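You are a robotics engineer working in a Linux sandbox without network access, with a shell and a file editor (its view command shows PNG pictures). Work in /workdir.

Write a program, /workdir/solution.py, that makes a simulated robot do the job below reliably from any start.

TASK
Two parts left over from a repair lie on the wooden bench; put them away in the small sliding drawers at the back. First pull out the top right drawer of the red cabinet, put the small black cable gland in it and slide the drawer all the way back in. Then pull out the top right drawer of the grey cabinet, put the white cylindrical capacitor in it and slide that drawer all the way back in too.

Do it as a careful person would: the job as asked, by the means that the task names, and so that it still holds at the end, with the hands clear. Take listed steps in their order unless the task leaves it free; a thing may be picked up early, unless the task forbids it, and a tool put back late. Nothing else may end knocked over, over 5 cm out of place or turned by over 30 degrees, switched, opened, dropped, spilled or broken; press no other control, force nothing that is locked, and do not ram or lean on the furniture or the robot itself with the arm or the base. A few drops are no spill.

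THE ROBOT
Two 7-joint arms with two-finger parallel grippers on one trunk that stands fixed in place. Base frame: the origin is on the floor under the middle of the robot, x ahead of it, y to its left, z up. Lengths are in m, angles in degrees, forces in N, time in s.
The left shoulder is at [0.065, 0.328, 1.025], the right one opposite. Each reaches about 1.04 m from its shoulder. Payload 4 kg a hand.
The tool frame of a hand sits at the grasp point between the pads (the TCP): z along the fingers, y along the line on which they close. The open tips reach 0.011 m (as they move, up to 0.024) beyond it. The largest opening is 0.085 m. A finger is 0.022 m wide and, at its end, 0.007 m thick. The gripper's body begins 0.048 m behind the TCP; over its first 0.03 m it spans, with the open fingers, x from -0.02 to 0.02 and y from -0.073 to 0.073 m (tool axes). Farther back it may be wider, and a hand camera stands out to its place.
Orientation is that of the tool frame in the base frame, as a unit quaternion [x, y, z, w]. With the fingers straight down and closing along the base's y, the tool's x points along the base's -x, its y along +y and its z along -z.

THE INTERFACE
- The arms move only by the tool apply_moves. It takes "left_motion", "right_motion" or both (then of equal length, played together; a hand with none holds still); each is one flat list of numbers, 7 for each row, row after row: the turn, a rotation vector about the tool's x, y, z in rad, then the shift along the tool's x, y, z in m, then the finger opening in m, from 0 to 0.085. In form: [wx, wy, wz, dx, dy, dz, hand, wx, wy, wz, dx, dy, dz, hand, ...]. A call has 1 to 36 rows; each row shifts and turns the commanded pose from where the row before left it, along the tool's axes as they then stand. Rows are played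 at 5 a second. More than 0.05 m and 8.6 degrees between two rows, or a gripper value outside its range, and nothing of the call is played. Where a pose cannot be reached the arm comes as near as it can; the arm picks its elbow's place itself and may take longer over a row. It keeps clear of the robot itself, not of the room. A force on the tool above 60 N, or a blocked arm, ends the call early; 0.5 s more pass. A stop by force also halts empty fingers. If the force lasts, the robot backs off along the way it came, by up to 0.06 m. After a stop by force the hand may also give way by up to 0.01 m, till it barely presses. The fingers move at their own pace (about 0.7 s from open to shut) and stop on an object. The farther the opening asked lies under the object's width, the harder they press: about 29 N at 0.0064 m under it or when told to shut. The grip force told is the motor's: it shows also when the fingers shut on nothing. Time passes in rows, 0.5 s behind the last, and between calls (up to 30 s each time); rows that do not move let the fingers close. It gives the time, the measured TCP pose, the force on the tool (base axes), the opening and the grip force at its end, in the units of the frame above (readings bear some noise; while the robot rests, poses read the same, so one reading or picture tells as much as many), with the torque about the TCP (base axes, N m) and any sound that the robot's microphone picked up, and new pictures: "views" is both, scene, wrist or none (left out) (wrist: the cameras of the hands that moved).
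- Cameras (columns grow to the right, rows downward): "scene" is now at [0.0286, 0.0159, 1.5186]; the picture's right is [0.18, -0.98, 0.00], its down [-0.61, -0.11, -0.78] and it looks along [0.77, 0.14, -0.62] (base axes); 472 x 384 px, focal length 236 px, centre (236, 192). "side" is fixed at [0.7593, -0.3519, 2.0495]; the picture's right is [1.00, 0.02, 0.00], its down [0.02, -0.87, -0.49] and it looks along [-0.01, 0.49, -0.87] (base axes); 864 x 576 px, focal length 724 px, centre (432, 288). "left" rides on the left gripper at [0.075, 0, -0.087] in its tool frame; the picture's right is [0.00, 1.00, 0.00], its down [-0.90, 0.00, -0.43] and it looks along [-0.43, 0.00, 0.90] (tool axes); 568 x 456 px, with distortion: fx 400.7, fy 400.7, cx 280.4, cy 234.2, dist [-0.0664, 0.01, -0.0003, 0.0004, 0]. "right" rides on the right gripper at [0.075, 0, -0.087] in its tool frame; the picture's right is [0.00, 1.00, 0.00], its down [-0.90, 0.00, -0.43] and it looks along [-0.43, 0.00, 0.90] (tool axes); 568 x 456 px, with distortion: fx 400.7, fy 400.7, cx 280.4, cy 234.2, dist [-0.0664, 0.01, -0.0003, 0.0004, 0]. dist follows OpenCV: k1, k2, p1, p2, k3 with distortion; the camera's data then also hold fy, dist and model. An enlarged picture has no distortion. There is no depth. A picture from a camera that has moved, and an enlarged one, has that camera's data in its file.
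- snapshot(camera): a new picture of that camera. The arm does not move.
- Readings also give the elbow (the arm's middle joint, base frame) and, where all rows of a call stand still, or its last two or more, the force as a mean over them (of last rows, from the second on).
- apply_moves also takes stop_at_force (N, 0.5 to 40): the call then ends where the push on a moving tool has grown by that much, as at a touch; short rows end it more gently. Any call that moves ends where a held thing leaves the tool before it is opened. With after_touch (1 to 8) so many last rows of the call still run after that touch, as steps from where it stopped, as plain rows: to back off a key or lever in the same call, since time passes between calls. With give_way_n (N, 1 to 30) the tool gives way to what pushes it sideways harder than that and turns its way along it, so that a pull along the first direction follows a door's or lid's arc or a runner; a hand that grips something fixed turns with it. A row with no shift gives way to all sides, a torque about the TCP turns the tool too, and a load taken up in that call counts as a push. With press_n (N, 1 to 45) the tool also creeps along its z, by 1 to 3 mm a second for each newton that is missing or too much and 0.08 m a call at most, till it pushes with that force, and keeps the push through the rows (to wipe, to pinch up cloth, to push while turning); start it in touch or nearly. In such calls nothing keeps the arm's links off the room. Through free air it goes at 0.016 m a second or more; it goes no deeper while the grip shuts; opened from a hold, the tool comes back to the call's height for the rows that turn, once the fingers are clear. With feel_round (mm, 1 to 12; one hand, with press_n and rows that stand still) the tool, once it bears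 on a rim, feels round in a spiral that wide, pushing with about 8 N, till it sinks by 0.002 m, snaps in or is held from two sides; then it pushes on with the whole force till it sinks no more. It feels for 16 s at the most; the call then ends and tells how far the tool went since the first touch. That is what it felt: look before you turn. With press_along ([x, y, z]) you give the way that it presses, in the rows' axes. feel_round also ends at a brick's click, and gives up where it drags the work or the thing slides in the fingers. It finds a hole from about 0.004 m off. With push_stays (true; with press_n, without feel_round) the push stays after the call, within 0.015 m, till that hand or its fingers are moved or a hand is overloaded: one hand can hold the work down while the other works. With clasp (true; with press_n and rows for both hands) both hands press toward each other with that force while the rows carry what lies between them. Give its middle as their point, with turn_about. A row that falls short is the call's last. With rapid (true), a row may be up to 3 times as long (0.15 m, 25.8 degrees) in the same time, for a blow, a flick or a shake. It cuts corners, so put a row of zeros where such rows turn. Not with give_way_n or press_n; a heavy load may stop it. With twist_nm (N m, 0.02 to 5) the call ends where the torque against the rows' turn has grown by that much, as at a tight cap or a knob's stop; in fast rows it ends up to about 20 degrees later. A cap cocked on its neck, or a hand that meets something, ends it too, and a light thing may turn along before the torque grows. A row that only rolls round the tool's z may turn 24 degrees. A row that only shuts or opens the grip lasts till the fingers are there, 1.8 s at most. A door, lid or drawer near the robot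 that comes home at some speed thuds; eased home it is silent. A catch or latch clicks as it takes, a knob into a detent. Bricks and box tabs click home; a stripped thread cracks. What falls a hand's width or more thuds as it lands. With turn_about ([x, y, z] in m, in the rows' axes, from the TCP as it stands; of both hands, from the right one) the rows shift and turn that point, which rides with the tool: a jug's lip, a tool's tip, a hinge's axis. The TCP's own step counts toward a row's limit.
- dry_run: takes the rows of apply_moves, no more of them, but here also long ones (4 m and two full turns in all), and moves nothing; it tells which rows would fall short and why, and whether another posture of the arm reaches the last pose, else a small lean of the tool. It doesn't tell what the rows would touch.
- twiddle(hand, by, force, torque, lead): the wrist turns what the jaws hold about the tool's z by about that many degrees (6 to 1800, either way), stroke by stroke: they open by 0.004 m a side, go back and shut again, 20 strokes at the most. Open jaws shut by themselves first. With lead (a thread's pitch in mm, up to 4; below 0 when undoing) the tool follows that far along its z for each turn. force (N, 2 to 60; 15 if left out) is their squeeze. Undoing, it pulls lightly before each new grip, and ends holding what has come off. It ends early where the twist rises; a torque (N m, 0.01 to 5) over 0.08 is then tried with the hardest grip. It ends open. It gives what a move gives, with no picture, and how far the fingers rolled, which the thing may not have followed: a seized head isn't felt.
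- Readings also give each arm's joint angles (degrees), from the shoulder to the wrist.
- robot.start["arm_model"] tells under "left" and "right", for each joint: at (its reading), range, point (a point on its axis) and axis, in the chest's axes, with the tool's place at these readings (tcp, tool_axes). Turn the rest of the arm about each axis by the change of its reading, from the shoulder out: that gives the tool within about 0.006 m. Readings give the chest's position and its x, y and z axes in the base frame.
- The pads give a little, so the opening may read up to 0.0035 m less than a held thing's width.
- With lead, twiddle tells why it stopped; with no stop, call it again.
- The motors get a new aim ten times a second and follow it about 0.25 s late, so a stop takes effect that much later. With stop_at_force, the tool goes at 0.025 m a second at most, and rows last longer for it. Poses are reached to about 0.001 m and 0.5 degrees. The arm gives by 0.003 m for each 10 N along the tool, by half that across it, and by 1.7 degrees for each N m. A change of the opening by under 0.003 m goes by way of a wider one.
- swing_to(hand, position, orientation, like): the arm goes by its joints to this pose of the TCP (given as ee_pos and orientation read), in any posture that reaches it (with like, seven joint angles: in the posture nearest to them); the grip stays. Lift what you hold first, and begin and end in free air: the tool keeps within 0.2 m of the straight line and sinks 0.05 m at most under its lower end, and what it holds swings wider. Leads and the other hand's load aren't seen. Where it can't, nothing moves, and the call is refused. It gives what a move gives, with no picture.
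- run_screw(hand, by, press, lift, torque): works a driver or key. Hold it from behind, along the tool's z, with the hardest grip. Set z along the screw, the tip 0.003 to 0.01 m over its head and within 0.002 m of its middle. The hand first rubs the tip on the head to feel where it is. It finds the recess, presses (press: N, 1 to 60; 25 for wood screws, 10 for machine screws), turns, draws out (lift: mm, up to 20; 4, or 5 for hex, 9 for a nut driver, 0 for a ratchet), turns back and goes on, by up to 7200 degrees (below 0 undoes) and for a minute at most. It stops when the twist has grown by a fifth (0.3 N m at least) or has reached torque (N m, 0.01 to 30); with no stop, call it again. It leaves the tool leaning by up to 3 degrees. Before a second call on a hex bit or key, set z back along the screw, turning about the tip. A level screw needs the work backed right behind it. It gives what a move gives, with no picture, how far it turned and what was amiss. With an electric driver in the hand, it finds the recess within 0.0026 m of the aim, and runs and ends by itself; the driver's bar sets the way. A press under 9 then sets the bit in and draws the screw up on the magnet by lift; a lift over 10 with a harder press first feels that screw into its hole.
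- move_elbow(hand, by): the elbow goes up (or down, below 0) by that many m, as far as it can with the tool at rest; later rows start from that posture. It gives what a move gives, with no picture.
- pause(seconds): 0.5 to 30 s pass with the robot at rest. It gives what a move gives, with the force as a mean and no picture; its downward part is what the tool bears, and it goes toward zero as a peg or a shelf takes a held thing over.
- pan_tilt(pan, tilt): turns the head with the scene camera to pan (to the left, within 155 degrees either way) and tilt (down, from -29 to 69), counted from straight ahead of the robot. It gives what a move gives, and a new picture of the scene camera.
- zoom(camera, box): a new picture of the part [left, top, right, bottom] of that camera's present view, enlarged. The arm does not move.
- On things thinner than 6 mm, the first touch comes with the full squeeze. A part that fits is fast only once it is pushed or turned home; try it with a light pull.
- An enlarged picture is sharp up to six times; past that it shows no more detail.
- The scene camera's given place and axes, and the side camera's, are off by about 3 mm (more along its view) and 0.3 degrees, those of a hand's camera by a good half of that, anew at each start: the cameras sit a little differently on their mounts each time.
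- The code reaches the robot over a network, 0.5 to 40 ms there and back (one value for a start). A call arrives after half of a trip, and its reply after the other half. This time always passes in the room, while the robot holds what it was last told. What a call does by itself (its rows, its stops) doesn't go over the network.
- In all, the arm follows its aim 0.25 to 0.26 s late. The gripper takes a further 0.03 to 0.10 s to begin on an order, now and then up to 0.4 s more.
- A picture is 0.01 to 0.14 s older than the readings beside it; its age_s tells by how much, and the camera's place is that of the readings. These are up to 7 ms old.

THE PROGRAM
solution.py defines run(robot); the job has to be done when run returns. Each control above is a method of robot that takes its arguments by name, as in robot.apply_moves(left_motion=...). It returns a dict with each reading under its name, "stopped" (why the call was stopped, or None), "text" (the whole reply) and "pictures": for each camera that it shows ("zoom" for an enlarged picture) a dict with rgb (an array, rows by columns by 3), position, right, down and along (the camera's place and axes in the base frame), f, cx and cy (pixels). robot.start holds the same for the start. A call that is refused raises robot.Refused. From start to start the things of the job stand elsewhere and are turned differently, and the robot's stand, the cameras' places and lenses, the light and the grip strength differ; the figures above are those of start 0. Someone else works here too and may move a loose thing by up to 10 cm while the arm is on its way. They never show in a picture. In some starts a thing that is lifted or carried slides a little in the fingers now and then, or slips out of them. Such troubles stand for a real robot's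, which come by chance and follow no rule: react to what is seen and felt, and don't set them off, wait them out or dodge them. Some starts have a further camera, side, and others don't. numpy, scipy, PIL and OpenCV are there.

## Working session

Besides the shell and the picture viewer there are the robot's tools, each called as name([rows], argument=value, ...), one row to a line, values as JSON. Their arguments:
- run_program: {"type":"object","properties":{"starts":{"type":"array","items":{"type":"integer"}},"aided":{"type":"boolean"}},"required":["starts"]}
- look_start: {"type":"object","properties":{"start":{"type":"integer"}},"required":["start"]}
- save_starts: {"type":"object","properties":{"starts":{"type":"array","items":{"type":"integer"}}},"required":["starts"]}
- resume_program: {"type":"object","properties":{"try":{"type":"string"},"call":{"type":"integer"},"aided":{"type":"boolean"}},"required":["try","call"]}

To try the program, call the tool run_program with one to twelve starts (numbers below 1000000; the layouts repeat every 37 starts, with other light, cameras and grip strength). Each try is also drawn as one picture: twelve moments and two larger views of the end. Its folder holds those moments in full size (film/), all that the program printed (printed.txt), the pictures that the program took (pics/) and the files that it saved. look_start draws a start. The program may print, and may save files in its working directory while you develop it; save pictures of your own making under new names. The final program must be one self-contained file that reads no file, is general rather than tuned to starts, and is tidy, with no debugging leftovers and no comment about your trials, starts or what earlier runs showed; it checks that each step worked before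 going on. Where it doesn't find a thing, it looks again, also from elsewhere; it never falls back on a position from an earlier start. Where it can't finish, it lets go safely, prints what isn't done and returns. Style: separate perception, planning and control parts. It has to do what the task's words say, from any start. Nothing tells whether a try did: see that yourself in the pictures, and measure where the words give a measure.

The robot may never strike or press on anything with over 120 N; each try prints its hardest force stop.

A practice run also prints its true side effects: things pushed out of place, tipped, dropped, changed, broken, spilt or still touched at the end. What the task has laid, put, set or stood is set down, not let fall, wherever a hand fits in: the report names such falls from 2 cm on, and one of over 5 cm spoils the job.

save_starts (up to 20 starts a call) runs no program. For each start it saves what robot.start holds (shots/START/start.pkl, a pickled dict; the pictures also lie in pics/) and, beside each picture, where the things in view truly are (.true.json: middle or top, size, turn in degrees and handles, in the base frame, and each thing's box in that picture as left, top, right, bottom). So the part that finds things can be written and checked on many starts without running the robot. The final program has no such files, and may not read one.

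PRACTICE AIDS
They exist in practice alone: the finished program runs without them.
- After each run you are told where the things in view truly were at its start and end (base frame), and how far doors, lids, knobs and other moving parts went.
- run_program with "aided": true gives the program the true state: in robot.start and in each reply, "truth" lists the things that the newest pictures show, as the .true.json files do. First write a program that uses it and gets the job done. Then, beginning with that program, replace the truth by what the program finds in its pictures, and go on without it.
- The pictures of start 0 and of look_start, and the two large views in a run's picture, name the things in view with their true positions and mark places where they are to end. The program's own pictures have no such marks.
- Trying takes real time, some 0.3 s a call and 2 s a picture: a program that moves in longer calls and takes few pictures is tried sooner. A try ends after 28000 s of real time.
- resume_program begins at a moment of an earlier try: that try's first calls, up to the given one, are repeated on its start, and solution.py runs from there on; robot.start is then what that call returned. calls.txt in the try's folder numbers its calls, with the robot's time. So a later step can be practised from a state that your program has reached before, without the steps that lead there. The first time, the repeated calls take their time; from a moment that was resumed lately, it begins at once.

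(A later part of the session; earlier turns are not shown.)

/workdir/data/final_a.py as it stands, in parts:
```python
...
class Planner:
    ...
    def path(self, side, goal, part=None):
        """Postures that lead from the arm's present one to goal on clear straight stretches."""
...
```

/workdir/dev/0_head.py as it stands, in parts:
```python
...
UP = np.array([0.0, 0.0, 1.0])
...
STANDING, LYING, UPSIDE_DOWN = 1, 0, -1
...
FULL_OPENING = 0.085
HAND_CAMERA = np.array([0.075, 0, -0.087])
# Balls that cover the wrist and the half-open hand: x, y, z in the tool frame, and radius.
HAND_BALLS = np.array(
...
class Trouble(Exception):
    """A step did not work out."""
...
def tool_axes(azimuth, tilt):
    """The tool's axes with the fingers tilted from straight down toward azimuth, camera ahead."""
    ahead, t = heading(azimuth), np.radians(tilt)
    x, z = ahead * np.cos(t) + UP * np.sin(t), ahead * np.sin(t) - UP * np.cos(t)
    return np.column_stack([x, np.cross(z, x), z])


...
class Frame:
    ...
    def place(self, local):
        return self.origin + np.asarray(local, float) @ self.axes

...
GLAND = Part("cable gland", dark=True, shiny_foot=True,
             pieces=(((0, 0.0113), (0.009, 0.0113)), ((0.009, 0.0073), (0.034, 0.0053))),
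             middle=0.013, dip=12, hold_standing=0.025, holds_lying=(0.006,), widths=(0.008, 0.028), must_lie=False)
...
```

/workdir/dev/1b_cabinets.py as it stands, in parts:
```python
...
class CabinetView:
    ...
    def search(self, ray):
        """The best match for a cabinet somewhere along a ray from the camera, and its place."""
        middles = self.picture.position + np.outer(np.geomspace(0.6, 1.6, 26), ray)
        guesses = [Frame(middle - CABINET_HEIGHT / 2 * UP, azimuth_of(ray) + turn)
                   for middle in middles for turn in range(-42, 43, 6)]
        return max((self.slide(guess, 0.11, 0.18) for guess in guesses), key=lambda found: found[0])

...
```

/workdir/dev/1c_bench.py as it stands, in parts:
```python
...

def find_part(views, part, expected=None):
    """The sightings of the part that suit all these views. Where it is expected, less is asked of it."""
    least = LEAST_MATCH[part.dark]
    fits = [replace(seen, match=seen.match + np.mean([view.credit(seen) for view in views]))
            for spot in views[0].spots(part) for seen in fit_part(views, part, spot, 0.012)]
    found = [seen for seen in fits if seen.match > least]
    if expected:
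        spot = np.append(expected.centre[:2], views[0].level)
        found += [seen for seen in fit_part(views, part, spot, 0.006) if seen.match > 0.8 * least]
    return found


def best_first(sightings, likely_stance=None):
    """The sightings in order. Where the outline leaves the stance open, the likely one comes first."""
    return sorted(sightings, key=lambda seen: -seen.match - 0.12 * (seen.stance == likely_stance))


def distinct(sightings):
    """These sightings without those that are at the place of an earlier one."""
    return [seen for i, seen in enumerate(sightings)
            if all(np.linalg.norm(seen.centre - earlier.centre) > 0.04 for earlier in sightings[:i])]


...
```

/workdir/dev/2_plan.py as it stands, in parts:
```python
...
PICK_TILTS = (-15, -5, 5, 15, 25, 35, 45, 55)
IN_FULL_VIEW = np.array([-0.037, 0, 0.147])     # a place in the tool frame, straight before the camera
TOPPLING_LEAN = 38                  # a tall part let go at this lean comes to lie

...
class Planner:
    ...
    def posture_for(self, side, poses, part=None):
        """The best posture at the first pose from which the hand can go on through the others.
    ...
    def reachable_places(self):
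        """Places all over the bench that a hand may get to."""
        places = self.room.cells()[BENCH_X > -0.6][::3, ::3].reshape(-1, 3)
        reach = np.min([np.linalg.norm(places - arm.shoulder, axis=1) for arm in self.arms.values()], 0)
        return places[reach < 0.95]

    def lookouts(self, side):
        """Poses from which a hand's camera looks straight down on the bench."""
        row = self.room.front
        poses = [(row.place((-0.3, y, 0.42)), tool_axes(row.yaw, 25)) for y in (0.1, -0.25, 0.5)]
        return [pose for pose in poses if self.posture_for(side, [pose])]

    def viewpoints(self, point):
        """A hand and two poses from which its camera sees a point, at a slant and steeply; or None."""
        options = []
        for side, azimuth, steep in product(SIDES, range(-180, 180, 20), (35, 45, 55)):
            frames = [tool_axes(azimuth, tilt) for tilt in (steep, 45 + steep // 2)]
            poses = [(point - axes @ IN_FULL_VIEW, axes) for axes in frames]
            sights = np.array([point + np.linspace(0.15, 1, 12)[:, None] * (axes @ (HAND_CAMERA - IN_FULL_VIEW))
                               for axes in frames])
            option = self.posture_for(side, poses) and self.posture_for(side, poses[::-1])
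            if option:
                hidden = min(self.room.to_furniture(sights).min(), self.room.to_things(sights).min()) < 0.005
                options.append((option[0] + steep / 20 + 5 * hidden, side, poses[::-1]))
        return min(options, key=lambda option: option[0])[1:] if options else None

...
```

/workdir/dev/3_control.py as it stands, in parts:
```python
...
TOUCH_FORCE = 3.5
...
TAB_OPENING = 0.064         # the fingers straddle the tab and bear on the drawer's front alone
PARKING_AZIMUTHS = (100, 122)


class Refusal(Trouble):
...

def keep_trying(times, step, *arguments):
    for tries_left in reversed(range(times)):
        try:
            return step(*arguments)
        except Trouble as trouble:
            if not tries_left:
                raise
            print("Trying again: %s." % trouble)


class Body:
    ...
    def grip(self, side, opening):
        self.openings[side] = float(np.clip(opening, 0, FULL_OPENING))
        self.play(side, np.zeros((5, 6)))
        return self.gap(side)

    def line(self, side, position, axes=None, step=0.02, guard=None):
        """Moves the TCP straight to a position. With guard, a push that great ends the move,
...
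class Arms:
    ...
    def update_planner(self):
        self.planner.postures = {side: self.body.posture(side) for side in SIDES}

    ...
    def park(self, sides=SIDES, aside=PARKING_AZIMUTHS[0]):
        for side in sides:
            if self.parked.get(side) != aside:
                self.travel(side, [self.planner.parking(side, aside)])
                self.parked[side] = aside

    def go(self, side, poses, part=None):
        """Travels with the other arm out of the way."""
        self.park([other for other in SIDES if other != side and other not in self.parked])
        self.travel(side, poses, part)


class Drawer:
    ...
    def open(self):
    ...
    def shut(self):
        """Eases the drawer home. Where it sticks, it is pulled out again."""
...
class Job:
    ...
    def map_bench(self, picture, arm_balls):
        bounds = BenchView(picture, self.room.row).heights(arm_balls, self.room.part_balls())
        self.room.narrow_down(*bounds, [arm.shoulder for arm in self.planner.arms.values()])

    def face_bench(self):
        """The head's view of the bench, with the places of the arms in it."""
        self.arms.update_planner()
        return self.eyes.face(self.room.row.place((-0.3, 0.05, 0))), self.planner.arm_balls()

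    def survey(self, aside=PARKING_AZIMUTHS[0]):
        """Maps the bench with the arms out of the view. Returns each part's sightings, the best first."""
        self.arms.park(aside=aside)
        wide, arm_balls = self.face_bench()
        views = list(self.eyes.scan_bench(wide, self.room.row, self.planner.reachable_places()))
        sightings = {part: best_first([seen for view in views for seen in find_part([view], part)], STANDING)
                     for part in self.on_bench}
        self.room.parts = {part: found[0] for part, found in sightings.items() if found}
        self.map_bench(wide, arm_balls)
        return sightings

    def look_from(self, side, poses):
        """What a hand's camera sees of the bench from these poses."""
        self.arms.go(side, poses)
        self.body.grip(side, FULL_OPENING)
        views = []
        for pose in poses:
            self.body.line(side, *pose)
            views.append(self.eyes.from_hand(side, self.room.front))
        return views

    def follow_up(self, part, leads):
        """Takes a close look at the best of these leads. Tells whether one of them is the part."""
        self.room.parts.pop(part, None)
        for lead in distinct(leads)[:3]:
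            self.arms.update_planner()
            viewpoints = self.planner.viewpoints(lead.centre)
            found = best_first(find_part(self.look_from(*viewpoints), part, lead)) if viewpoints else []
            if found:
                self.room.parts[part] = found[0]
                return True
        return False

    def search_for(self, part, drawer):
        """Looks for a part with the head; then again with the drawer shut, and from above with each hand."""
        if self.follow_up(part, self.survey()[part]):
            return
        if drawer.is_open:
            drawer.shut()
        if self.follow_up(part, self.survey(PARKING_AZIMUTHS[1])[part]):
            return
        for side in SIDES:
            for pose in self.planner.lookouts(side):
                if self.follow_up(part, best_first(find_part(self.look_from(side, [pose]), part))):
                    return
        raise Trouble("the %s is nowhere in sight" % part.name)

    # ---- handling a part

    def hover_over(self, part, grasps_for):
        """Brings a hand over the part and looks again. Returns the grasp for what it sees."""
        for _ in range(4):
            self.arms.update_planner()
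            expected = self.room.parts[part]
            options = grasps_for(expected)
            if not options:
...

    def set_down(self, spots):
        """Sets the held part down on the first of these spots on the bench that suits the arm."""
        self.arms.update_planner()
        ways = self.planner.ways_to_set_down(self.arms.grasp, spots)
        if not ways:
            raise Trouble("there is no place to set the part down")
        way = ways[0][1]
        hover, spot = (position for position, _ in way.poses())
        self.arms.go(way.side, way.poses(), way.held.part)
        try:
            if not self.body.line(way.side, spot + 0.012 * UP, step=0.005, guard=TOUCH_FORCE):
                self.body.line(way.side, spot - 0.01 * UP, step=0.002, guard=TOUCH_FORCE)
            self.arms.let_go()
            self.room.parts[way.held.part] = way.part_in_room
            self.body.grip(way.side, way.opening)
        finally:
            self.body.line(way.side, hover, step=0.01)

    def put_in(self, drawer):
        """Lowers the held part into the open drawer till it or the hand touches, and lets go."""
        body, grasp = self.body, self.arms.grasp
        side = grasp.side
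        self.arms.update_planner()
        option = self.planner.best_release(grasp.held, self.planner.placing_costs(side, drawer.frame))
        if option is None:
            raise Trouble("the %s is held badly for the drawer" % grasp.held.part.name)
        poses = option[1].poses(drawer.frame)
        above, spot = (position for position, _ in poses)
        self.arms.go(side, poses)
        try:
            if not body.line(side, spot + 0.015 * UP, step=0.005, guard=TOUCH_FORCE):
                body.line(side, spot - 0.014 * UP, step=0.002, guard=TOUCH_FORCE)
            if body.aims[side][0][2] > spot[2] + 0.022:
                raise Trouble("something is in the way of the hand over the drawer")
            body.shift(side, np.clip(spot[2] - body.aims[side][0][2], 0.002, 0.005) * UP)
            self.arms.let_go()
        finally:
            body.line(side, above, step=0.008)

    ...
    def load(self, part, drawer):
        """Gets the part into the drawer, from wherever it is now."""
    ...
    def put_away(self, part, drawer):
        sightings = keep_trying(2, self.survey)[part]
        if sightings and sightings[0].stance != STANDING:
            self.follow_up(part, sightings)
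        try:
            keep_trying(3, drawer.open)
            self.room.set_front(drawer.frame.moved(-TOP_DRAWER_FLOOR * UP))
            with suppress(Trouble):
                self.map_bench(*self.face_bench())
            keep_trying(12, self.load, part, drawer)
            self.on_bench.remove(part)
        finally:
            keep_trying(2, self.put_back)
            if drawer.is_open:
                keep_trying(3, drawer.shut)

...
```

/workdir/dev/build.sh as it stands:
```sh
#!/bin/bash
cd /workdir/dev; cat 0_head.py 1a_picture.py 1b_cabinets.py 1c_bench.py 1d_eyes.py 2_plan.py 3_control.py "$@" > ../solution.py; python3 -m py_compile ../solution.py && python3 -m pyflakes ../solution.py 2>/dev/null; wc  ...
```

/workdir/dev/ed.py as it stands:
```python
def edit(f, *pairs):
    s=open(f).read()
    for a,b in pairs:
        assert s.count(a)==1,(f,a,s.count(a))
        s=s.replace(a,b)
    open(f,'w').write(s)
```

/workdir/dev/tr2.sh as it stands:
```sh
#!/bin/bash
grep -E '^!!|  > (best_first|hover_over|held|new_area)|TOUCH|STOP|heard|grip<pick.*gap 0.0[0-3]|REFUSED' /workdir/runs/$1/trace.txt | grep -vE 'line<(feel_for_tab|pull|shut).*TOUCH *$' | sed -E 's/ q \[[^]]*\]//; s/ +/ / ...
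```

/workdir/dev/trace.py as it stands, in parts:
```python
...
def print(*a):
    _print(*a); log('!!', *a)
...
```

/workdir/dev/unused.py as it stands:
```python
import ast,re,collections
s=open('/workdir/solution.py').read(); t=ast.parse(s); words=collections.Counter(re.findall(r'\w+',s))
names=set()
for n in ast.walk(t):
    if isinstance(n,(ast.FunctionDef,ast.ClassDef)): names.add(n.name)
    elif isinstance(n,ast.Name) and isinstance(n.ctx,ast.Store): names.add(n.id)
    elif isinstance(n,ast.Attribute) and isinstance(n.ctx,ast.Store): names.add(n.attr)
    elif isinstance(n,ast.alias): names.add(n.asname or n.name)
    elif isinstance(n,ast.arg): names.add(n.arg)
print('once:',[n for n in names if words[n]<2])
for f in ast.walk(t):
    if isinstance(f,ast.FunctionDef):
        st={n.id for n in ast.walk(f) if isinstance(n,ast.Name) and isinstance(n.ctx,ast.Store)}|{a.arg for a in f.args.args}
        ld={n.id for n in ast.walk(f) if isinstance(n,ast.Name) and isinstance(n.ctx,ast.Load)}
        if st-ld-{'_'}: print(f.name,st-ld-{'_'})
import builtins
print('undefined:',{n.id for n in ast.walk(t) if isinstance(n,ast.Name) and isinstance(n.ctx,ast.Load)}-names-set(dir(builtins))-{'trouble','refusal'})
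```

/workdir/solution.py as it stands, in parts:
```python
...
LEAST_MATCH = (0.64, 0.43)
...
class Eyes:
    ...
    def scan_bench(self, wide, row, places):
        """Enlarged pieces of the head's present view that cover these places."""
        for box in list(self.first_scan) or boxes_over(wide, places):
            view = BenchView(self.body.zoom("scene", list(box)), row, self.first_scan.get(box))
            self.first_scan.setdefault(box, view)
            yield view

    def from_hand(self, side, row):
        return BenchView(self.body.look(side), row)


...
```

run_program(starts=[50,64,65,70], aided=true)

```text
start 50: the program ran to its end; ended at 712 s after 360 calls; force stops 0; side effects: none; picture: runs/021_start50/film.png
truly, at the start (base frame, m): third top right small parts cabinet drawer middle [0.985, -0.255, 1.098], slid to 0.0 (shut 0.0, open 0.125); cable gland middle [0.58, 0.093, 0.867], turned 85.0 degrees; second top right small parts cabinet drawer middle [0.985, 0.175, 1.098], slid to 0.0 (shut 0.0, open 0.125); capacitor middle [0.67, -0.114, 0.881], turned -158.0 degrees; second top right small parts cabinet drawer inside top [0.987, 0.175, 1.081], turned -90.0 degrees; returned pump middle [0.54, -0.404, 0.99], turned -70.0 degrees; returned pump middle [0.508, -0.547, 0.99], turned -105.0 degrees; wire brush middle [0.52, 0.6, 0.87], turned -5.0 degrees; safety goggles middle [0.75, -0.45, 0.887], turned -80.0 degrees; ear defenders middle [0.78, 0.396, 0.891], turned -90.0 degrees
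truly, at the end (base frame, m): third top right small parts cabinet drawer middle [0.985, -0.255, 1.098], slid to -0.0 (shut 0.0, open 0.125); cable gland middle [0.987, -0.257, 1.098], turned 13.0 degrees; second top right small parts cabinet drawer middle [0.985, 0.175, 1.098], slid to -0.0 (shut 0.0, open 0.125); capacitor middle [0.967, 0.174, 1.096], turned -89.0 degrees; second top right small parts cabinet drawer inside top [0.987, 0.175, 1.081], turned -90.0 degrees
truly, parts that move: third top right small parts cabinet drawer slides from 0 (shut) to 125 (open) mm: 0 at the start, 0 to 124.8 on the way, -0 at the end; second top right small parts cabinet drawer slides from 0 (shut) to 125 (open) mm: 0 at the start, 0 to 124.8 on the way, -0 at the end; fourth top right small parts cabinet drawer slides from 0 (shut) to 125 (open) mm: 0 at the start, 0 to 0 on the way, 0 at the end; fourth top third small parts cabinet drawer slides from 0 (shut) to 125 (open) mm: 0 at the start, 0 to 0 on the way, 0 at the end; fourth second right small parts cabinet drawer slides from 0 (shut) to 125 (open) mm: 0 at the start, 0 to 0 on the way, 0 at the end; fourth second third small parts cabinet drawer slides from 0 (shut) to 125 (open) mm: 0 at the start, 0 to 0 on the way, 0 at the end; fourth top second small parts cabinet drawer slides from 0 (shut) to 125 (open) mm: 0 at the start, 0 to 0 on the way, 0 at the end; fourth third right small parts cabinet drawer slides from 0 (shut) to 125 (open) mm: 0 at the start, 0 to 0 on the way, 0 at the end
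Trying again: the fingers missed the cable gland.
Both parts are put away, and both drawers are shut.

start 64: the program ran to its end; ended at 1031 s after 648 calls; force stops 0; side effects: none; picture: runs/021_start64/film.png
truly, at the start (base frame, m): third top right small parts cabinet drawer middle [0.985, -0.205, 1.098], slid to 0.0 (shut 0.0, open 0.125); cable gland middle [0.534, 0.041, 0.867], turned -127.0 degrees; third top right small parts cabinet drawer inside top [0.987, -0.205, 1.081], turned -90.0 degrees; second top right small parts cabinet drawer middle [0.985, 0.225, 1.098], slid to 0.0 (shut 0.0, open 0.125); capacitor middle [0.662, -0.054, 0.881], turned -162.0 degrees; second top right small parts cabinet drawer inside top [0.987, 0.225, 1.081], turned -90.0 degrees; returned pump middle [0.54, -0.354, 0.99], turned -70.0 degrees; returned pump middle [0.508, -0.497, 0.99], turned -105.0 degrees; ear defenders middle [0.681, 0.4, 0.891], turned -90.0 degrees; safety goggles middle [0.75, -0.4, 0.887], turned -80.0 degrees; wire brush middle [0.52, 0.65, 0.87], turned -5.0 degrees
truly, at the end (base frame, m): third top right small parts cabinet drawer middle [0.985, -0.205, 1.098], slid to -0.0 (shut 0.0, open 0.125); cable gland middle [0.994, -0.206, 1.098], turned -66.0 degrees; second top right small parts cabinet drawer middle [0.985, 0.225, 1.098], slid to -0.0 (shut 0.0, open 0.125); capacitor middle [0.664, -0.05, 0.881], turned -161.0 degrees; second top right small parts cabinet drawer inside top [0.987, 0.225, 1.081], turned -90.0 degrees
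truly, parts that move: third top right small parts cabinet drawer slides from 0 (shut) to 125 (open) mm: 0 at the start, 0 to 124.8 on the way, -0 at the end; second top right small parts cabinet drawer slides from 0 (shut) to 125 (open) mm: 0 at the start, 0 to 124.8 on the way, -0 at the end; fourth top second small parts cabinet drawer slides from 0 (shut) to 125 (open) mm: 0 at the start, 0 to 0 on the way, 0 at the end; fourth top left small parts cabinet drawer slides from 0 (shut) to 125 (open) mm: 0 at the start, 0 to 0 on the way, 0 at the end; fourth top third small parts cabinet drawer slides from 0 (shut) to 125 (open) mm: 0 at the start, 0 to 0 on the way, 0 at the end; fourth second second small parts cabinet drawer slides from 0 (shut) to 125 (open) mm: 0 at the start, 0 to 0 on the way, 0 at the end; fourth second left small parts cabinet drawer slides from 0 (shut) to 125 (open) mm: 0 at the start, 0 to 0 on the way, 0 at the end; fourth top right small parts cabinet drawer slides from 0 (shut) to 125 (open) mm: 0 at the start, 0 to 0 on the way, 0 at the end
Trying again: something is in the way of the fingers beside the cable gland.
Trying again: the capacitor is nowhere in sight.
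Trying again: the capacitor is nowhere in sight.
Trying again: the capacitor is nowhere in sight.
Trying again: the capacitor is nowhere in sight.
Trying again: the capacitor is nowhere in sight.
Trying again: the capacitor is nowhere in sight.
Trying again: the capacitor is nowhere in sight.
Trying again: the capacitor is nowhere in sight.
Trying again: the capacitor is nowhere in sight.
Trying again: the capacitor is nowhere in sight.
Trying again: the capacitor is nowhere in sight.
Not done: putting the capacitor away in the grey cabinet: the capacitor is nowhere in sight.

start 65: the program ran to its end; ended at 1326 s after 809 calls; force stops 0; side effects: none; picture: runs/021_start65/film.png
truly, at the start (base frame, m): third top right small parts cabinet drawer middle [0.785, -0.205, 1.098], slid to 0.0 (shut 0.0, open 0.125); cable gland middle [0.337, 0.063, 0.867], turned 102.0 degrees; second top right small parts cabinet drawer middle [0.785, 0.225, 1.098], slid to 0.0 (shut 0.0, open 0.125); capacitor middle [0.288, -0.112, 0.881], turned -88.0 degrees; returned pump middle [0.342, -0.348, 0.99], turned -85.0 degrees; returned pump middle [0.308, -0.497, 0.99], turned -105.0 degrees; ear defenders middle [0.51, 0.4, 0.891], turned -90.0 degrees; safety goggles middle [0.55, -0.4, 0.887], turned -80.0 degrees; wire brush middle [0.32, 0.65, 0.87], turned -5.0 degrees; oil can middle [0.5, -0.62, 0.943], turned -90.0 degrees; fourth top left small parts cabinet drawer middle [0.785, -0.344, 1.098], slid to 0.0 (shut 0.0, open 0.125); second top third small parts cabinet drawer middle [0.785, 0.322, 1.098], slid to 0.0 (shut 0.0, open 0.125); second top second small parts cabinet drawer middle [0.785, 0.419, 1.098], slid to 0.0 (shut 0.0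, open 0.125); fourth second left small parts cabinet drawer middle [0.785, -0.344, 1.025], slid to 0.0 (shut 0.0, open 0.125); second second third small parts cabinet drawer middle [0.785, 0.322, 1.025], slid to 0.0 (shut 0.0, open 0.125); fourth top second small parts cabinet drawer middle [0.785, -0.441, 1.098], slid to 0.0 (shut 0.0, open 0.125)
truly, at the end (base frame, m): third top right small parts cabinet drawer middle [0.785, -0.205, 1.098], slid to -0.0 (shut 0.0, open 0.125); cable gland middle [0.784, -0.206, 1.098], turned 64.0 degrees; third top right small parts cabinet drawer inside top [0.787, -0.205, 1.081], turned -90.0 degrees; second top right small parts cabinet drawer middle [0.785, 0.225, 1.098], slid to -0.0 (shut 0.0, open 0.125); capacitor middle [0.779, 0.225, 1.096], turned 90.0 degrees; second top right small parts cabinet drawer inside top [0.787, 0.225, 1.081], turned -90.0 degrees
truly, parts that move: third top right small parts cabinet drawer slides from 0 (shut) to 125 (open) mm: 0 at the start, 0 to 124.8 on the way, -0 at the end; second top right small parts cabinet drawer slides from 0 (shut) to 125 (open) mm: 0 at the start, 0 to 124.8 on the way, -0 at the end; fourth top left small parts cabinet drawer slides from 0 (shut) to 125 (open) mm: 0 at the start, 0 to 0 on the way, 0 at the end; second top third small parts cabinet drawer slides from 0 (shut) to 125 (open) mm: 0 at the start, 0 to 0 on the way, 0 at the end; second top second small parts cabinet drawer slides from 0 (shut) to 125 (open) mm: 0 at the start, 0 to 0 on the way, 0 at the end; fourth second left small parts cabinet drawer slides from 0 (shut) to 125 (open) mm: 0 at the start, 0 to 0 on the way, 0 at the end; second second third small parts cabinet drawer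 slides from 0 (shut) to 125 (open) mm: 0 at the start, 0 to 0 on the way, 0 at the end; fourth top second small parts cabinet drawer slides from 0 (shut) to 125 (open) mm: 0 at the start, 0 to 0 on the way, 0 at the end
Trying again: the cable gland is nowhere in sight.
Trying again: the cable gland is nowhere in sight.
Trying again: the cable gland is nowhere in sight.
Trying again: the cable gland is nowhere in sight.
Trying again: the cable gland is nowhere in sight.
Trying again: the cable gland is nowhere in sight.
Trying again: the cable gland is nowhere in sight.
Trying again: the cable gland is nowhere in sight.
Trying again: the cable gland is nowhere in sight.
Both parts are put away, and both drawers are shut.

start 70: the program ran to its end; ended at 888 s after 475 calls; force stops 0; side effects: none; picture: runs/021_start70/film.png
truly, at the start (base frame, m): third top right small parts cabinet drawer middle [0.835, -0.155, 1.098], slid to 0.0 (shut 0.0, open 0.125); cable gland middle [0.308, 0.186, 0.867], turned 97.0 degrees; third top right small parts cabinet drawer inside top [0.837, -0.155, 1.081], turned -90.0 degrees; second top right small parts cabinet drawer middle [0.835, 0.275, 1.098], slid to 0.0 (shut 0.0, open 0.125); capacitor middle [0.502, -0.037, 0.881], turned -39.0 degrees; second top right small parts cabinet drawer inside top [0.837, 0.275, 1.081], turned -90.0 degrees; returned pump middle [0.39, -0.304, 0.99], turned -70.0 degrees; returned pump middle [0.358, -0.447, 0.99], turned -105.0 degrees; ear defenders middle [0.537, 0.45, 0.891], turned -90.0 degrees; safety goggles middle [0.6, -0.35, 0.887], turned -80.0 degrees; second top third small parts cabinet drawer middle [0.835, 0.372, 1.098], slid to 0.0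 (shut 0.0, open 0.125); second second third small parts cabinet drawer middle [0.835, 0.372, 1.025], slid to 0.0 (shut 0.0, open 0.125); second second right small parts cabinet drawer middle [0.835, 0.275, 1.025], slid to 0.0 (shut 0.0, open 0.125); second top second small parts cabinet drawer middle [0.835, 0.469, 1.098], slid to 0.0 (shut 0.0, open 0.125); second second second small parts cabinet drawer middle [0.835, 0.469, 1.025], slid to 0.0 (shut 0.0, open 0.125); second third third small parts cabinet drawer middle [0.835, 0.372, 0.952], slid to 0.0 (shut 0.0, open 0.125)
truly, at the end (base frame, m): third top right small parts cabinet drawer middle [0.835, -0.155, 1.098], slid to -0.0 (shut 0.0, open 0.125); cable gland middle [0.825, -0.145, 1.09], turned 92.0 degrees; third top right small parts cabinet drawer inside top [0.837, -0.155, 1.081], turned -90.0 degrees; second top right small parts cabinet drawer middle [0.835, 0.275, 1.098], slid to -0.0 (shut 0.0, open 0.125); capacitor middle [0.818, 0.274, 1.096], turned -90.0 degrees; second top right small parts cabinet drawer inside top [0.837, 0.275, 1.081], turned -90.0 degrees
truly, parts that move: third top right small parts cabinet drawer slides from 0 (shut) to 125 (open) mm: 0 at the start, 0 to 124.8 on the way, -0 at the end; second top right small parts cabinet drawer slides from 0 (shut) to 125 (open) mm: 0 at the start, 0 to 124.8 on the way, -0 at the end; second top third small parts cabinet drawer slides from 0 (shut) to 125 (open) mm: 0 at the start, 0 to 0 on the way, 0 at the end; second second third small parts cabinet drawer slides from 0 (shut) to 125 (open) mm: 0 at the start, 0 to 0 on the way, 0 at the end; second second right small parts cabinet drawer slides from 0 (shut) to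 125 (open) mm: 0 at the start, 0 to 0 on the way, 0 at the end; second top second small parts cabinet drawer slides from 0 (shut) to 125 (open) mm: 0 at the start, 0 to 0 on the way, 0 at the end; second second second small parts cabinet drawer slides from 0 (shut) to 125 (open) mm: 0 at the start, 0 to 0 on the way, 0 at the end; second third third small parts cabinet drawer slides from 0 (shut) to 125 (open) mm: 0 at the start, 0 to 0 on the way, 0 at the end
Trying again: something is in the way of the fingers beside the cable gland.
refused swing_to
refused swing_to
Both parts are put away, and both drawers are shut.
```

```bash
cd /workdir; cp -r runs/021_* data/; for r in 021_start50 021_start64 021_start70; do echo == $r; dev/tr2.sh $r | grep -v '^ > bf *$' | uniq | head -16; done; python3 - <<'EOF'
import glob,json,os
from PIL import Image, ImageDraw
out=[]
for r,n in (('data/021_start64/',6),('data/021_start65/',6)):
    fs=[f for f in sorted(glob.glob(r+'pics/*.png')) if ('left' in f or 'right' in f) and not os.path.basename(f).startswith('000')]
    fs=[f for f in fs if json.load(open(f[:-4]+'.json'))['along'][2]<-0.99 and json.load(open(f[:-4]+'.json'))['position'][2]>1.3]
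    print(len(fs)); out+=fs[-n:] if '64' in r else fs[:n]
W,H=426,342
s=Image.new('RGB',(4*W,3*H))
for k,f in enumerate(out):
    i=Image.open(f).convert('RGB').resize((W,H)); d=json.load(open(f[:-4]+'.json'))
    ImageDraw.Draw(i).text((3,3),f[5:-4]+' %.2f %.2f %.2f'%tuple(d['position']),fill=(255,255,0))
    s.paste(i,((k%4)*W,(k//4)*H))
s.save('/tmp/s.png')
EOF
```

```text
== 021_start50
 > new_area_in_drawer 0.0000
61 105s line<shut r [0.890 -0.255 1.115] F [-0.5, 0.1, 0.1] gap 0.064 TOUCH ['heard: click']
 > bf G mid [0.581 0.093 0.869] standing match 0.64 TRUE [0.58, 0.093, 0.867] tilt 0 
 > bf G mid [0.579 0.092 0.869] standing match 0.60 TRUE [0.58, 0.093, 0.867] tilt 0 
 > bf G mid [0.579 0.094 0.869] standing match 0.73 TRUE [0.58, 0.093, 0.867] tilt 0 
 > hover_over Grasp left az 60 tilt 15 [0.578 0.093 0.894]
!! Trying again: the fingers missed the G.
 > bf G mid [0.666 0.061 0.869] standing match 0.61 TRUE [0.666, 0.059, 0.867] tilt 0 
 > bf G mid [0.664 0.058 0.869] standing match 0.56 TRUE [0.666, 0.059, 0.867] tilt 0 
 > bf G mid [0.665 0.060 0.869] standing match 0.70 TRUE [0.666, 0.059, 0.867] tilt 0 
 > hover_over Grasp left az 45 tilt 15 [0.664 0.059 0.894]
140 265s grip<pick l [0.664 0.059 0.894] F [-0.2, 0.5, 0.3] gap 0.014 
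145 278s line<set_down l [0.577 -0.154 0.894] F [-1.1, 0.0, 0.6] gap 0.014 TOUCH 
 > held: true [-6.685 -0.235 26.988 ] tilt 1 planned [-5.070 0. 25.095] tilt 0
 > bf G mid [0.577 -0.155 0.869] standing match 0.79 TRUE [0.578, -0.155, 0.867] tilt 0 
 > hover_over Grasp right az 0 tilt 35 [0.572 -0.155 0.895 ]
== 021_start64
 > new_area_in_drawer 0.0000
68 118s line<shut r [0.889 -0.204 1.113] F [-0.6, -0.6, 0.4] gap 0.064 TOUCH ['heard: click']
 > bf G mid [0.532 0.042 0.867] standing match 0.70 TRUE [0.534, 0.041, 0.867] tilt 0 
 > bf G mid [0.535 0.040 0.867] standing match 0.78 TRUE [0.534, 0.041, 0.867] tilt 0 
 > bf G mid [0.535 0.039 0.867] standing match 0.78 TRUE [0.534, 0.041, 0.867] tilt 0 
 > hover_over Grasp left az -120 tilt 15 [0.536 0.040 0.893]
118 229s grip<pick l [0.535 0.041 0.892] F [0.2, 0.3, -0.2] gap 0.014 
123 243s line<set_down l [0.658 -0.102 0.892] F [-0.5, 0.7, -0.3] gap 0.014 TOUCH 
 > held: true [-5.491 0.268 24.931 ] tilt 0 planned [-5.070 0. 25.095] tilt 0
 > bf G mid [0.658 -0.102 0.867] standing match 0.77 TRUE [0.659, -0.104, 0.867] tilt 0 
 > hover_over Grasp right az 0 tilt 35 [0.653 -0.102 0.893]
156 310s line<pick r [0.654 -0.100 0.919] F [-0.7, -0.4, 2.0] gap 0.057 TOUCH 
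!! Trying again: something is in the way of the fingers beside the G.
 > new_area_in_drawer 0.0000
180 351s line<shut r [0.89 -0.205 1.111] F [-0.7, -0.7, -0.3] gap 0.063 TOUCH ['heard: click']
 > bf G mid [0.659 -0.102 0.867] standing match 0.68 TRUE [0.659, -0.104, 0.867] tilt 0 
== 021_start70
 > new_area_in_drawer 0.0000
78 121s line<shut r [0.740 -0.155 1.118] F [-1.4, -0.6, 0.6] gap 0.064 TOUCH ['heard: click']
 > bf G mid [0.309 0.185 0.872] standing match 0.57 TRUE [0.308, 0.186, 0.867] tilt 0 
 > bf G mid [0.306 0.187 0.872] standing match 0.66 TRUE [0.308, 0.186, 0.867] tilt 0 
 > bf G mid [0.305 0.187 0.872] standing match 0.73 TRUE [0.308, 0.186, 0.867] tilt 0 
 > hover_over Grasp left az -165 tilt 15 [0.306 0.187 0.898]
124 212s grip<pick l [0.306 0.187 0.897] F [-0.2, -0.2, -0.5] gap 0.013 
128 221s line<set_down l [0.510 -0.054 0.952] F [-0.7, 0.9, 1.8] gap 0.013 TOUCH 
 > held: true [-9.315 0.135 28.979] tilt 0 planned [-5.070 0. 25.095] tilt 0
 > bf G mid [0.548 -0.089 0.872] standing match 0.60 TRUE [0.545, -0.086, 0.859] tilt 101 
 > bf G mid [0.546 -0.087 0.864] lying -52 match 0.68 TRUE [0.545, -0.086, 0.859] tilt 101 
 > bf G mid [0.545 -0.085 0.864] lying -52 match 0.67 TRUE [0.545, -0.086, 0.859] tilt 101 
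 > hover_over Grasp right az -52 tilt 55 [0.531 -0.069 0.881]
169 319s line<pick r [0.531 -0.068 0.894] F [-0.5, 0.0, 0.9] gap 0.058 TOUCH 
!! Trying again: something is in the way of the fingers beside the G.
 > new_area_in_drawer 0.0000
17
41
```

View /tmp/s.png

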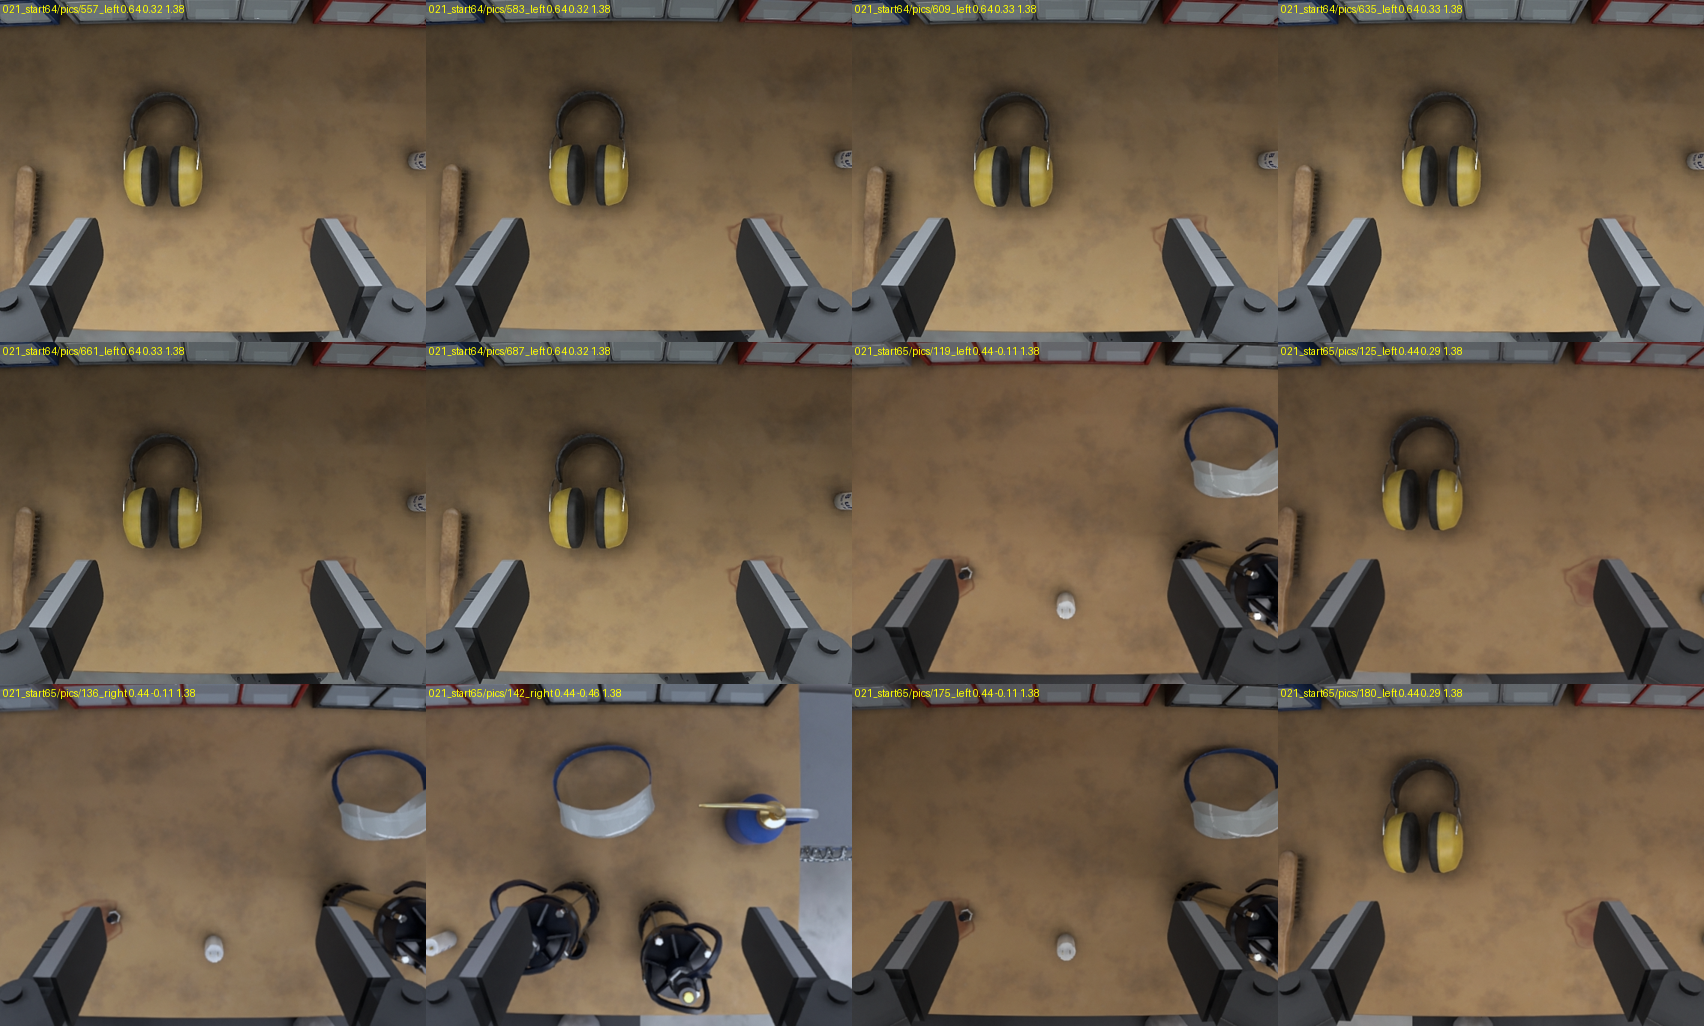

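```bash
cd /workdir; grep -h "> best_first [a-z]" data/021_start65/trace.txt data/021_start64/trace.txt data/021_start70/trace.txt data/021_start50/trace.txt | sed -E 's/ +/ /g; s/\[ /[/g' | python3 -c "
import sys,re,numpy as np
for l in sys.stdin:
    m=re.search(r'best_first (\w+).*? mid \[([^]]*)\] (.*?) match (\S+) TRUE \[([^]]*)\]',l)
    if not m: print('?',l[:100]); continue
    p=np.array(m.group(2).split(),float); t=np.array(m.group(5).split(','),float)
    if np.linalg.norm(p-t)>0.03: print(m.group(1),p,m.group(3),m.group(4))
"; grep -n "def follow_up" -A32 dev/3_control.py | head -5
```

```text
357:    def follow_up(self, part, leads):
358-        """Takes a close look at the best of these leads. Tells whether one of them is the part."""
359-        self.room.parts.pop(part, None)
360-        for lead in distinct(leads)[:3]:
361-            self.arms.update_planner()
```

```bash
cd /workdir/dev; python3 - <<'EOF'
from ed import edit
edit('0_head.py',
('''HAND_CAMERA = np.array([0.075, 0, -0.087])
''','''HAND_CAMERA, CAMERA_SIGHT = np.array([0.075, 0, -0.087]), np.array([-0.432, 0, 0.902])
'''))
edit('1c_bench.py',
('''def find_part(views, part, expected=None):
    """The sightings of the part that suit all these views. Where it is expected, less is asked of it."""
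    least = LEAST_MATCH[part.dark]
''','''def find_part(views, part, expected=None, strictness=1.0):
    """The sightings of the part that suit all these views. Where it is expected, less is asked of it."""
    least = strictness * LEAST_MATCH[part.dark]
'''),
('''def distinct(sightings):''','''def convincing(seen):
    return seen.match > LEAST_MATCH[seen.part.dark]


def leads_to(part, views):
    """What may be the part in any of these views: the convincing sightings in order, then the doubtful ones."""
    sightings = [seen for view in views for seen in find_part([view], part, strictness=0.8)]
    return sorted(best_first(sightings, STANDING), key=convincing, reverse=True)


def distinct(sightings):'''))
edit('2_plan.py',
('''IN_FULL_VIEW = np.array([-0.037, 0, 0.147])     # a place in the tool frame, straight before the camera
''',''),
('''    def lookouts(self, side):
        """Poses from which a hand's camera looks straight down on the bench."""
        row = self.room.front
        poses = [(row.place((-0.3, y, 0.42)), tool_axes(row.yaw, 25)) for y in (0.1, -0.25, 0.5)]
        return [pose for pose in poses if self.posture_for(side, [pose])]

    def viewpoints(self, point):
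        """A hand and two poses from which its camera sees a point, at a slant and steeply; or None."""
        options = []
''','''    def search_points(self):
        """Points all over the bench, from its middle outward."""
        return self.room.row.place([(x, y, 0) for y in (0.1, -0.12, 0.32, -0.34, 0.54) for x in (-0.4, -0.16)])

    def viewpoints(self, point, distance):
        """A hand and two poses from which its camera sees a point, at a slant and steeply; or None."""
        options, sight = [], distance * CAMERA_SIGHT
'''),
('''            poses = [(point - axes @ IN_FULL_VIEW, axes) for axes in frames]
            sights = np.array([point + np.linspace(0.15, 1, 12)[:, None] * (axes @ (HAND_CAMERA - IN_FULL_VIEW))
                               for axes in frames])
''','''            poses = [(point - axes @ (HAND_CAMERA + sight), axes) for axes in frames]
            sights = np.array([point - np.outer(np.linspace(0.15, 1, 12), axes @ sight) for axes in frames])
'''))
s=open('3_control.py').read()
a=s.index('    def survey('); b=s.index('    # ---- handling a part')
s=s[:a]+'''    def survey(self, aside=PARKING_AZIMUTHS[0]):
        """Maps the bench with the arms out of the view. Returns the leads to each part, the best first."""
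        self.arms.park(aside=aside)
        wide, arm_balls = self.face_bench()
        views = list(self.eyes.scan_bench(wide, self.room.row, self.planner.reachable_places()))
        leads = {part: leads_to(part, views) for part in self.on_bench}
        self.room.parts = {part: found[0] for part, found in leads.items() if found and convincing(found[0])}
        self.map_bench(wide, arm_balls)
        return leads

    def look_at(self, point, distance):
        """Two views of a point by a hand's camera, or none if no hand gets there."""
        self.arms.update_planner()
        viewpoints = self.planner.viewpoints(point, distance)
        if viewpoints is None:
            return []
        (side, poses), views = viewpoints, []
        self.arms.go(side, poses)
        self.body.grip(side, FULL_OPENING)
        for pose in poses:
            self.body.line(side, *pose)
            views.append(self.eyes.from_hand(side, self.room.front))
        return views

    def follow_up(self, part, leads):
        """Takes a close look at the best of these leads. Tells whether one of them is the part."""
        self.room.parts.pop(part, None)
        for lead in distinct(leads)[:3]:
            views = self.look_at(lead.centre, CLOSE_LOOK)
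            found = views and best_first(find_part(views, part, lead if convincing(lead) else None))
            if found:
                self.room.parts[part] = found[0]
                return True
        return False

    def search_for(self, part, drawer):
        """Looks for a part with the head; then again with the drawer shut, and all over the bench with the hands."""
        if self.follow_up(part, self.survey()[part]):
            return
        if drawer.is_open:
            drawer.shut()
        if self.follow_up(part, self.survey(PARKING_AZIMUTHS[1])[part]):
            return
        for point in self.planner.search_points():
            with suppress(Trouble):
                if self.follow_up(part, leads_to(part, self.look_at(point, WIDE_LOOK))):
                    return
        raise DeadEnd("the %s is nowhere in sight" % part.name)

'''+s[b:]
open('3_control.py','w').write(s)
edit('3_control.py',
('''PARKING_AZIMUTHS = (100, 122)
''','''PARKING_AZIMUTHS = (100, 122)
CLOSE_LOOK, WIDE_LOOK = 0.26, 0.42      # from a hand's camera to what it looks at
'''),
('''def keep_trying(''','''class DeadEnd(Trouble):
    """Trying again will not help."""


def keep_trying('''),
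("            if not tries_left:\n","            if not tries_left or isinstance(trouble, DeadEnd):\n"),
('''    def set_down(self, spots):''','''    def lower(self, side, spot):
        """Lowers the held part till it or the hand touches, which has to be near this spot."""
        if not self.body.line(side, spot + 0.015 * UP, step=0.005, guard=TOUCH_FORCE):
            self.body.line(side, spot - 0.014 * UP, step=0.002, guard=TOUCH_FORCE)
        if self.body.aims[side][0][2] > spot[2] + 0.022:
            raise Trouble("something is in the way under the %s hand" % side)

    def set_down(self, spots):'''),
('''            if not self.body.line(way.side, spot + 0.012 * UP, step=0.005, guard=TOUCH_FORCE):
                self.body.line(way.side, spot - 0.01 * UP, step=0.002, guard=TOUCH_FORCE)
''','''            self.lower(way.side, spot)
'''),
('''            if not body.line(side, spot + 0.015 * UP, step=0.005, guard=TOUCH_FORCE):
                body.line(side, spot - 0.014 * UP, step=0.002, guard=TOUCH_FORCE)
            if body.aims[side][0][2] > spot[2] + 0.022:
                raise Trouble("something is in the way of the hand over the drawer")
''','''            self.lower(side, spot)
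'''),
('''        """Lowers the held part into the open drawer till it or the hand touches, and lets go."""''','''        """Lowers the held part into the open drawer, and lets go."""'''),
('''        sightings = keep_trying(2, self.survey)[part]
        if sightings and sightings[0].stance != STANDING:
            self.follow_up(part, sightings)
''','''        leads = keep_trying(2, self.survey)[part]
        if leads and not (convincing(leads[0]) and leads[0].stance == STANDING):
            with suppress(Trouble):
                self.follow_up(part, leads)
'''))
EOF
cat > blind.py <<'EOF'

_fp = find_part
def find_part(views, part, expected=None, strictness=1.0):
    return [] if views[0].picture.width == 472 and part is GLAND else _fp(views, part, expected, strictness)
EOF
./build.sh; python3 unused.py; awk 'length>120' ../solution.py; python3 -c "
print(sorted([(1,'a'),(0,'b'),(1,'c'),(0,'d')],key=lambda x:x[0],reverse=True))"; ./build.sh trace.py blind.py
```

```text
1690 ../solution.py
once: ['run']
undefined: set()
[(1, 'a'), (1, 'c'), (0, 'b'), (0, 'd')]
1760 ../solution.py
```

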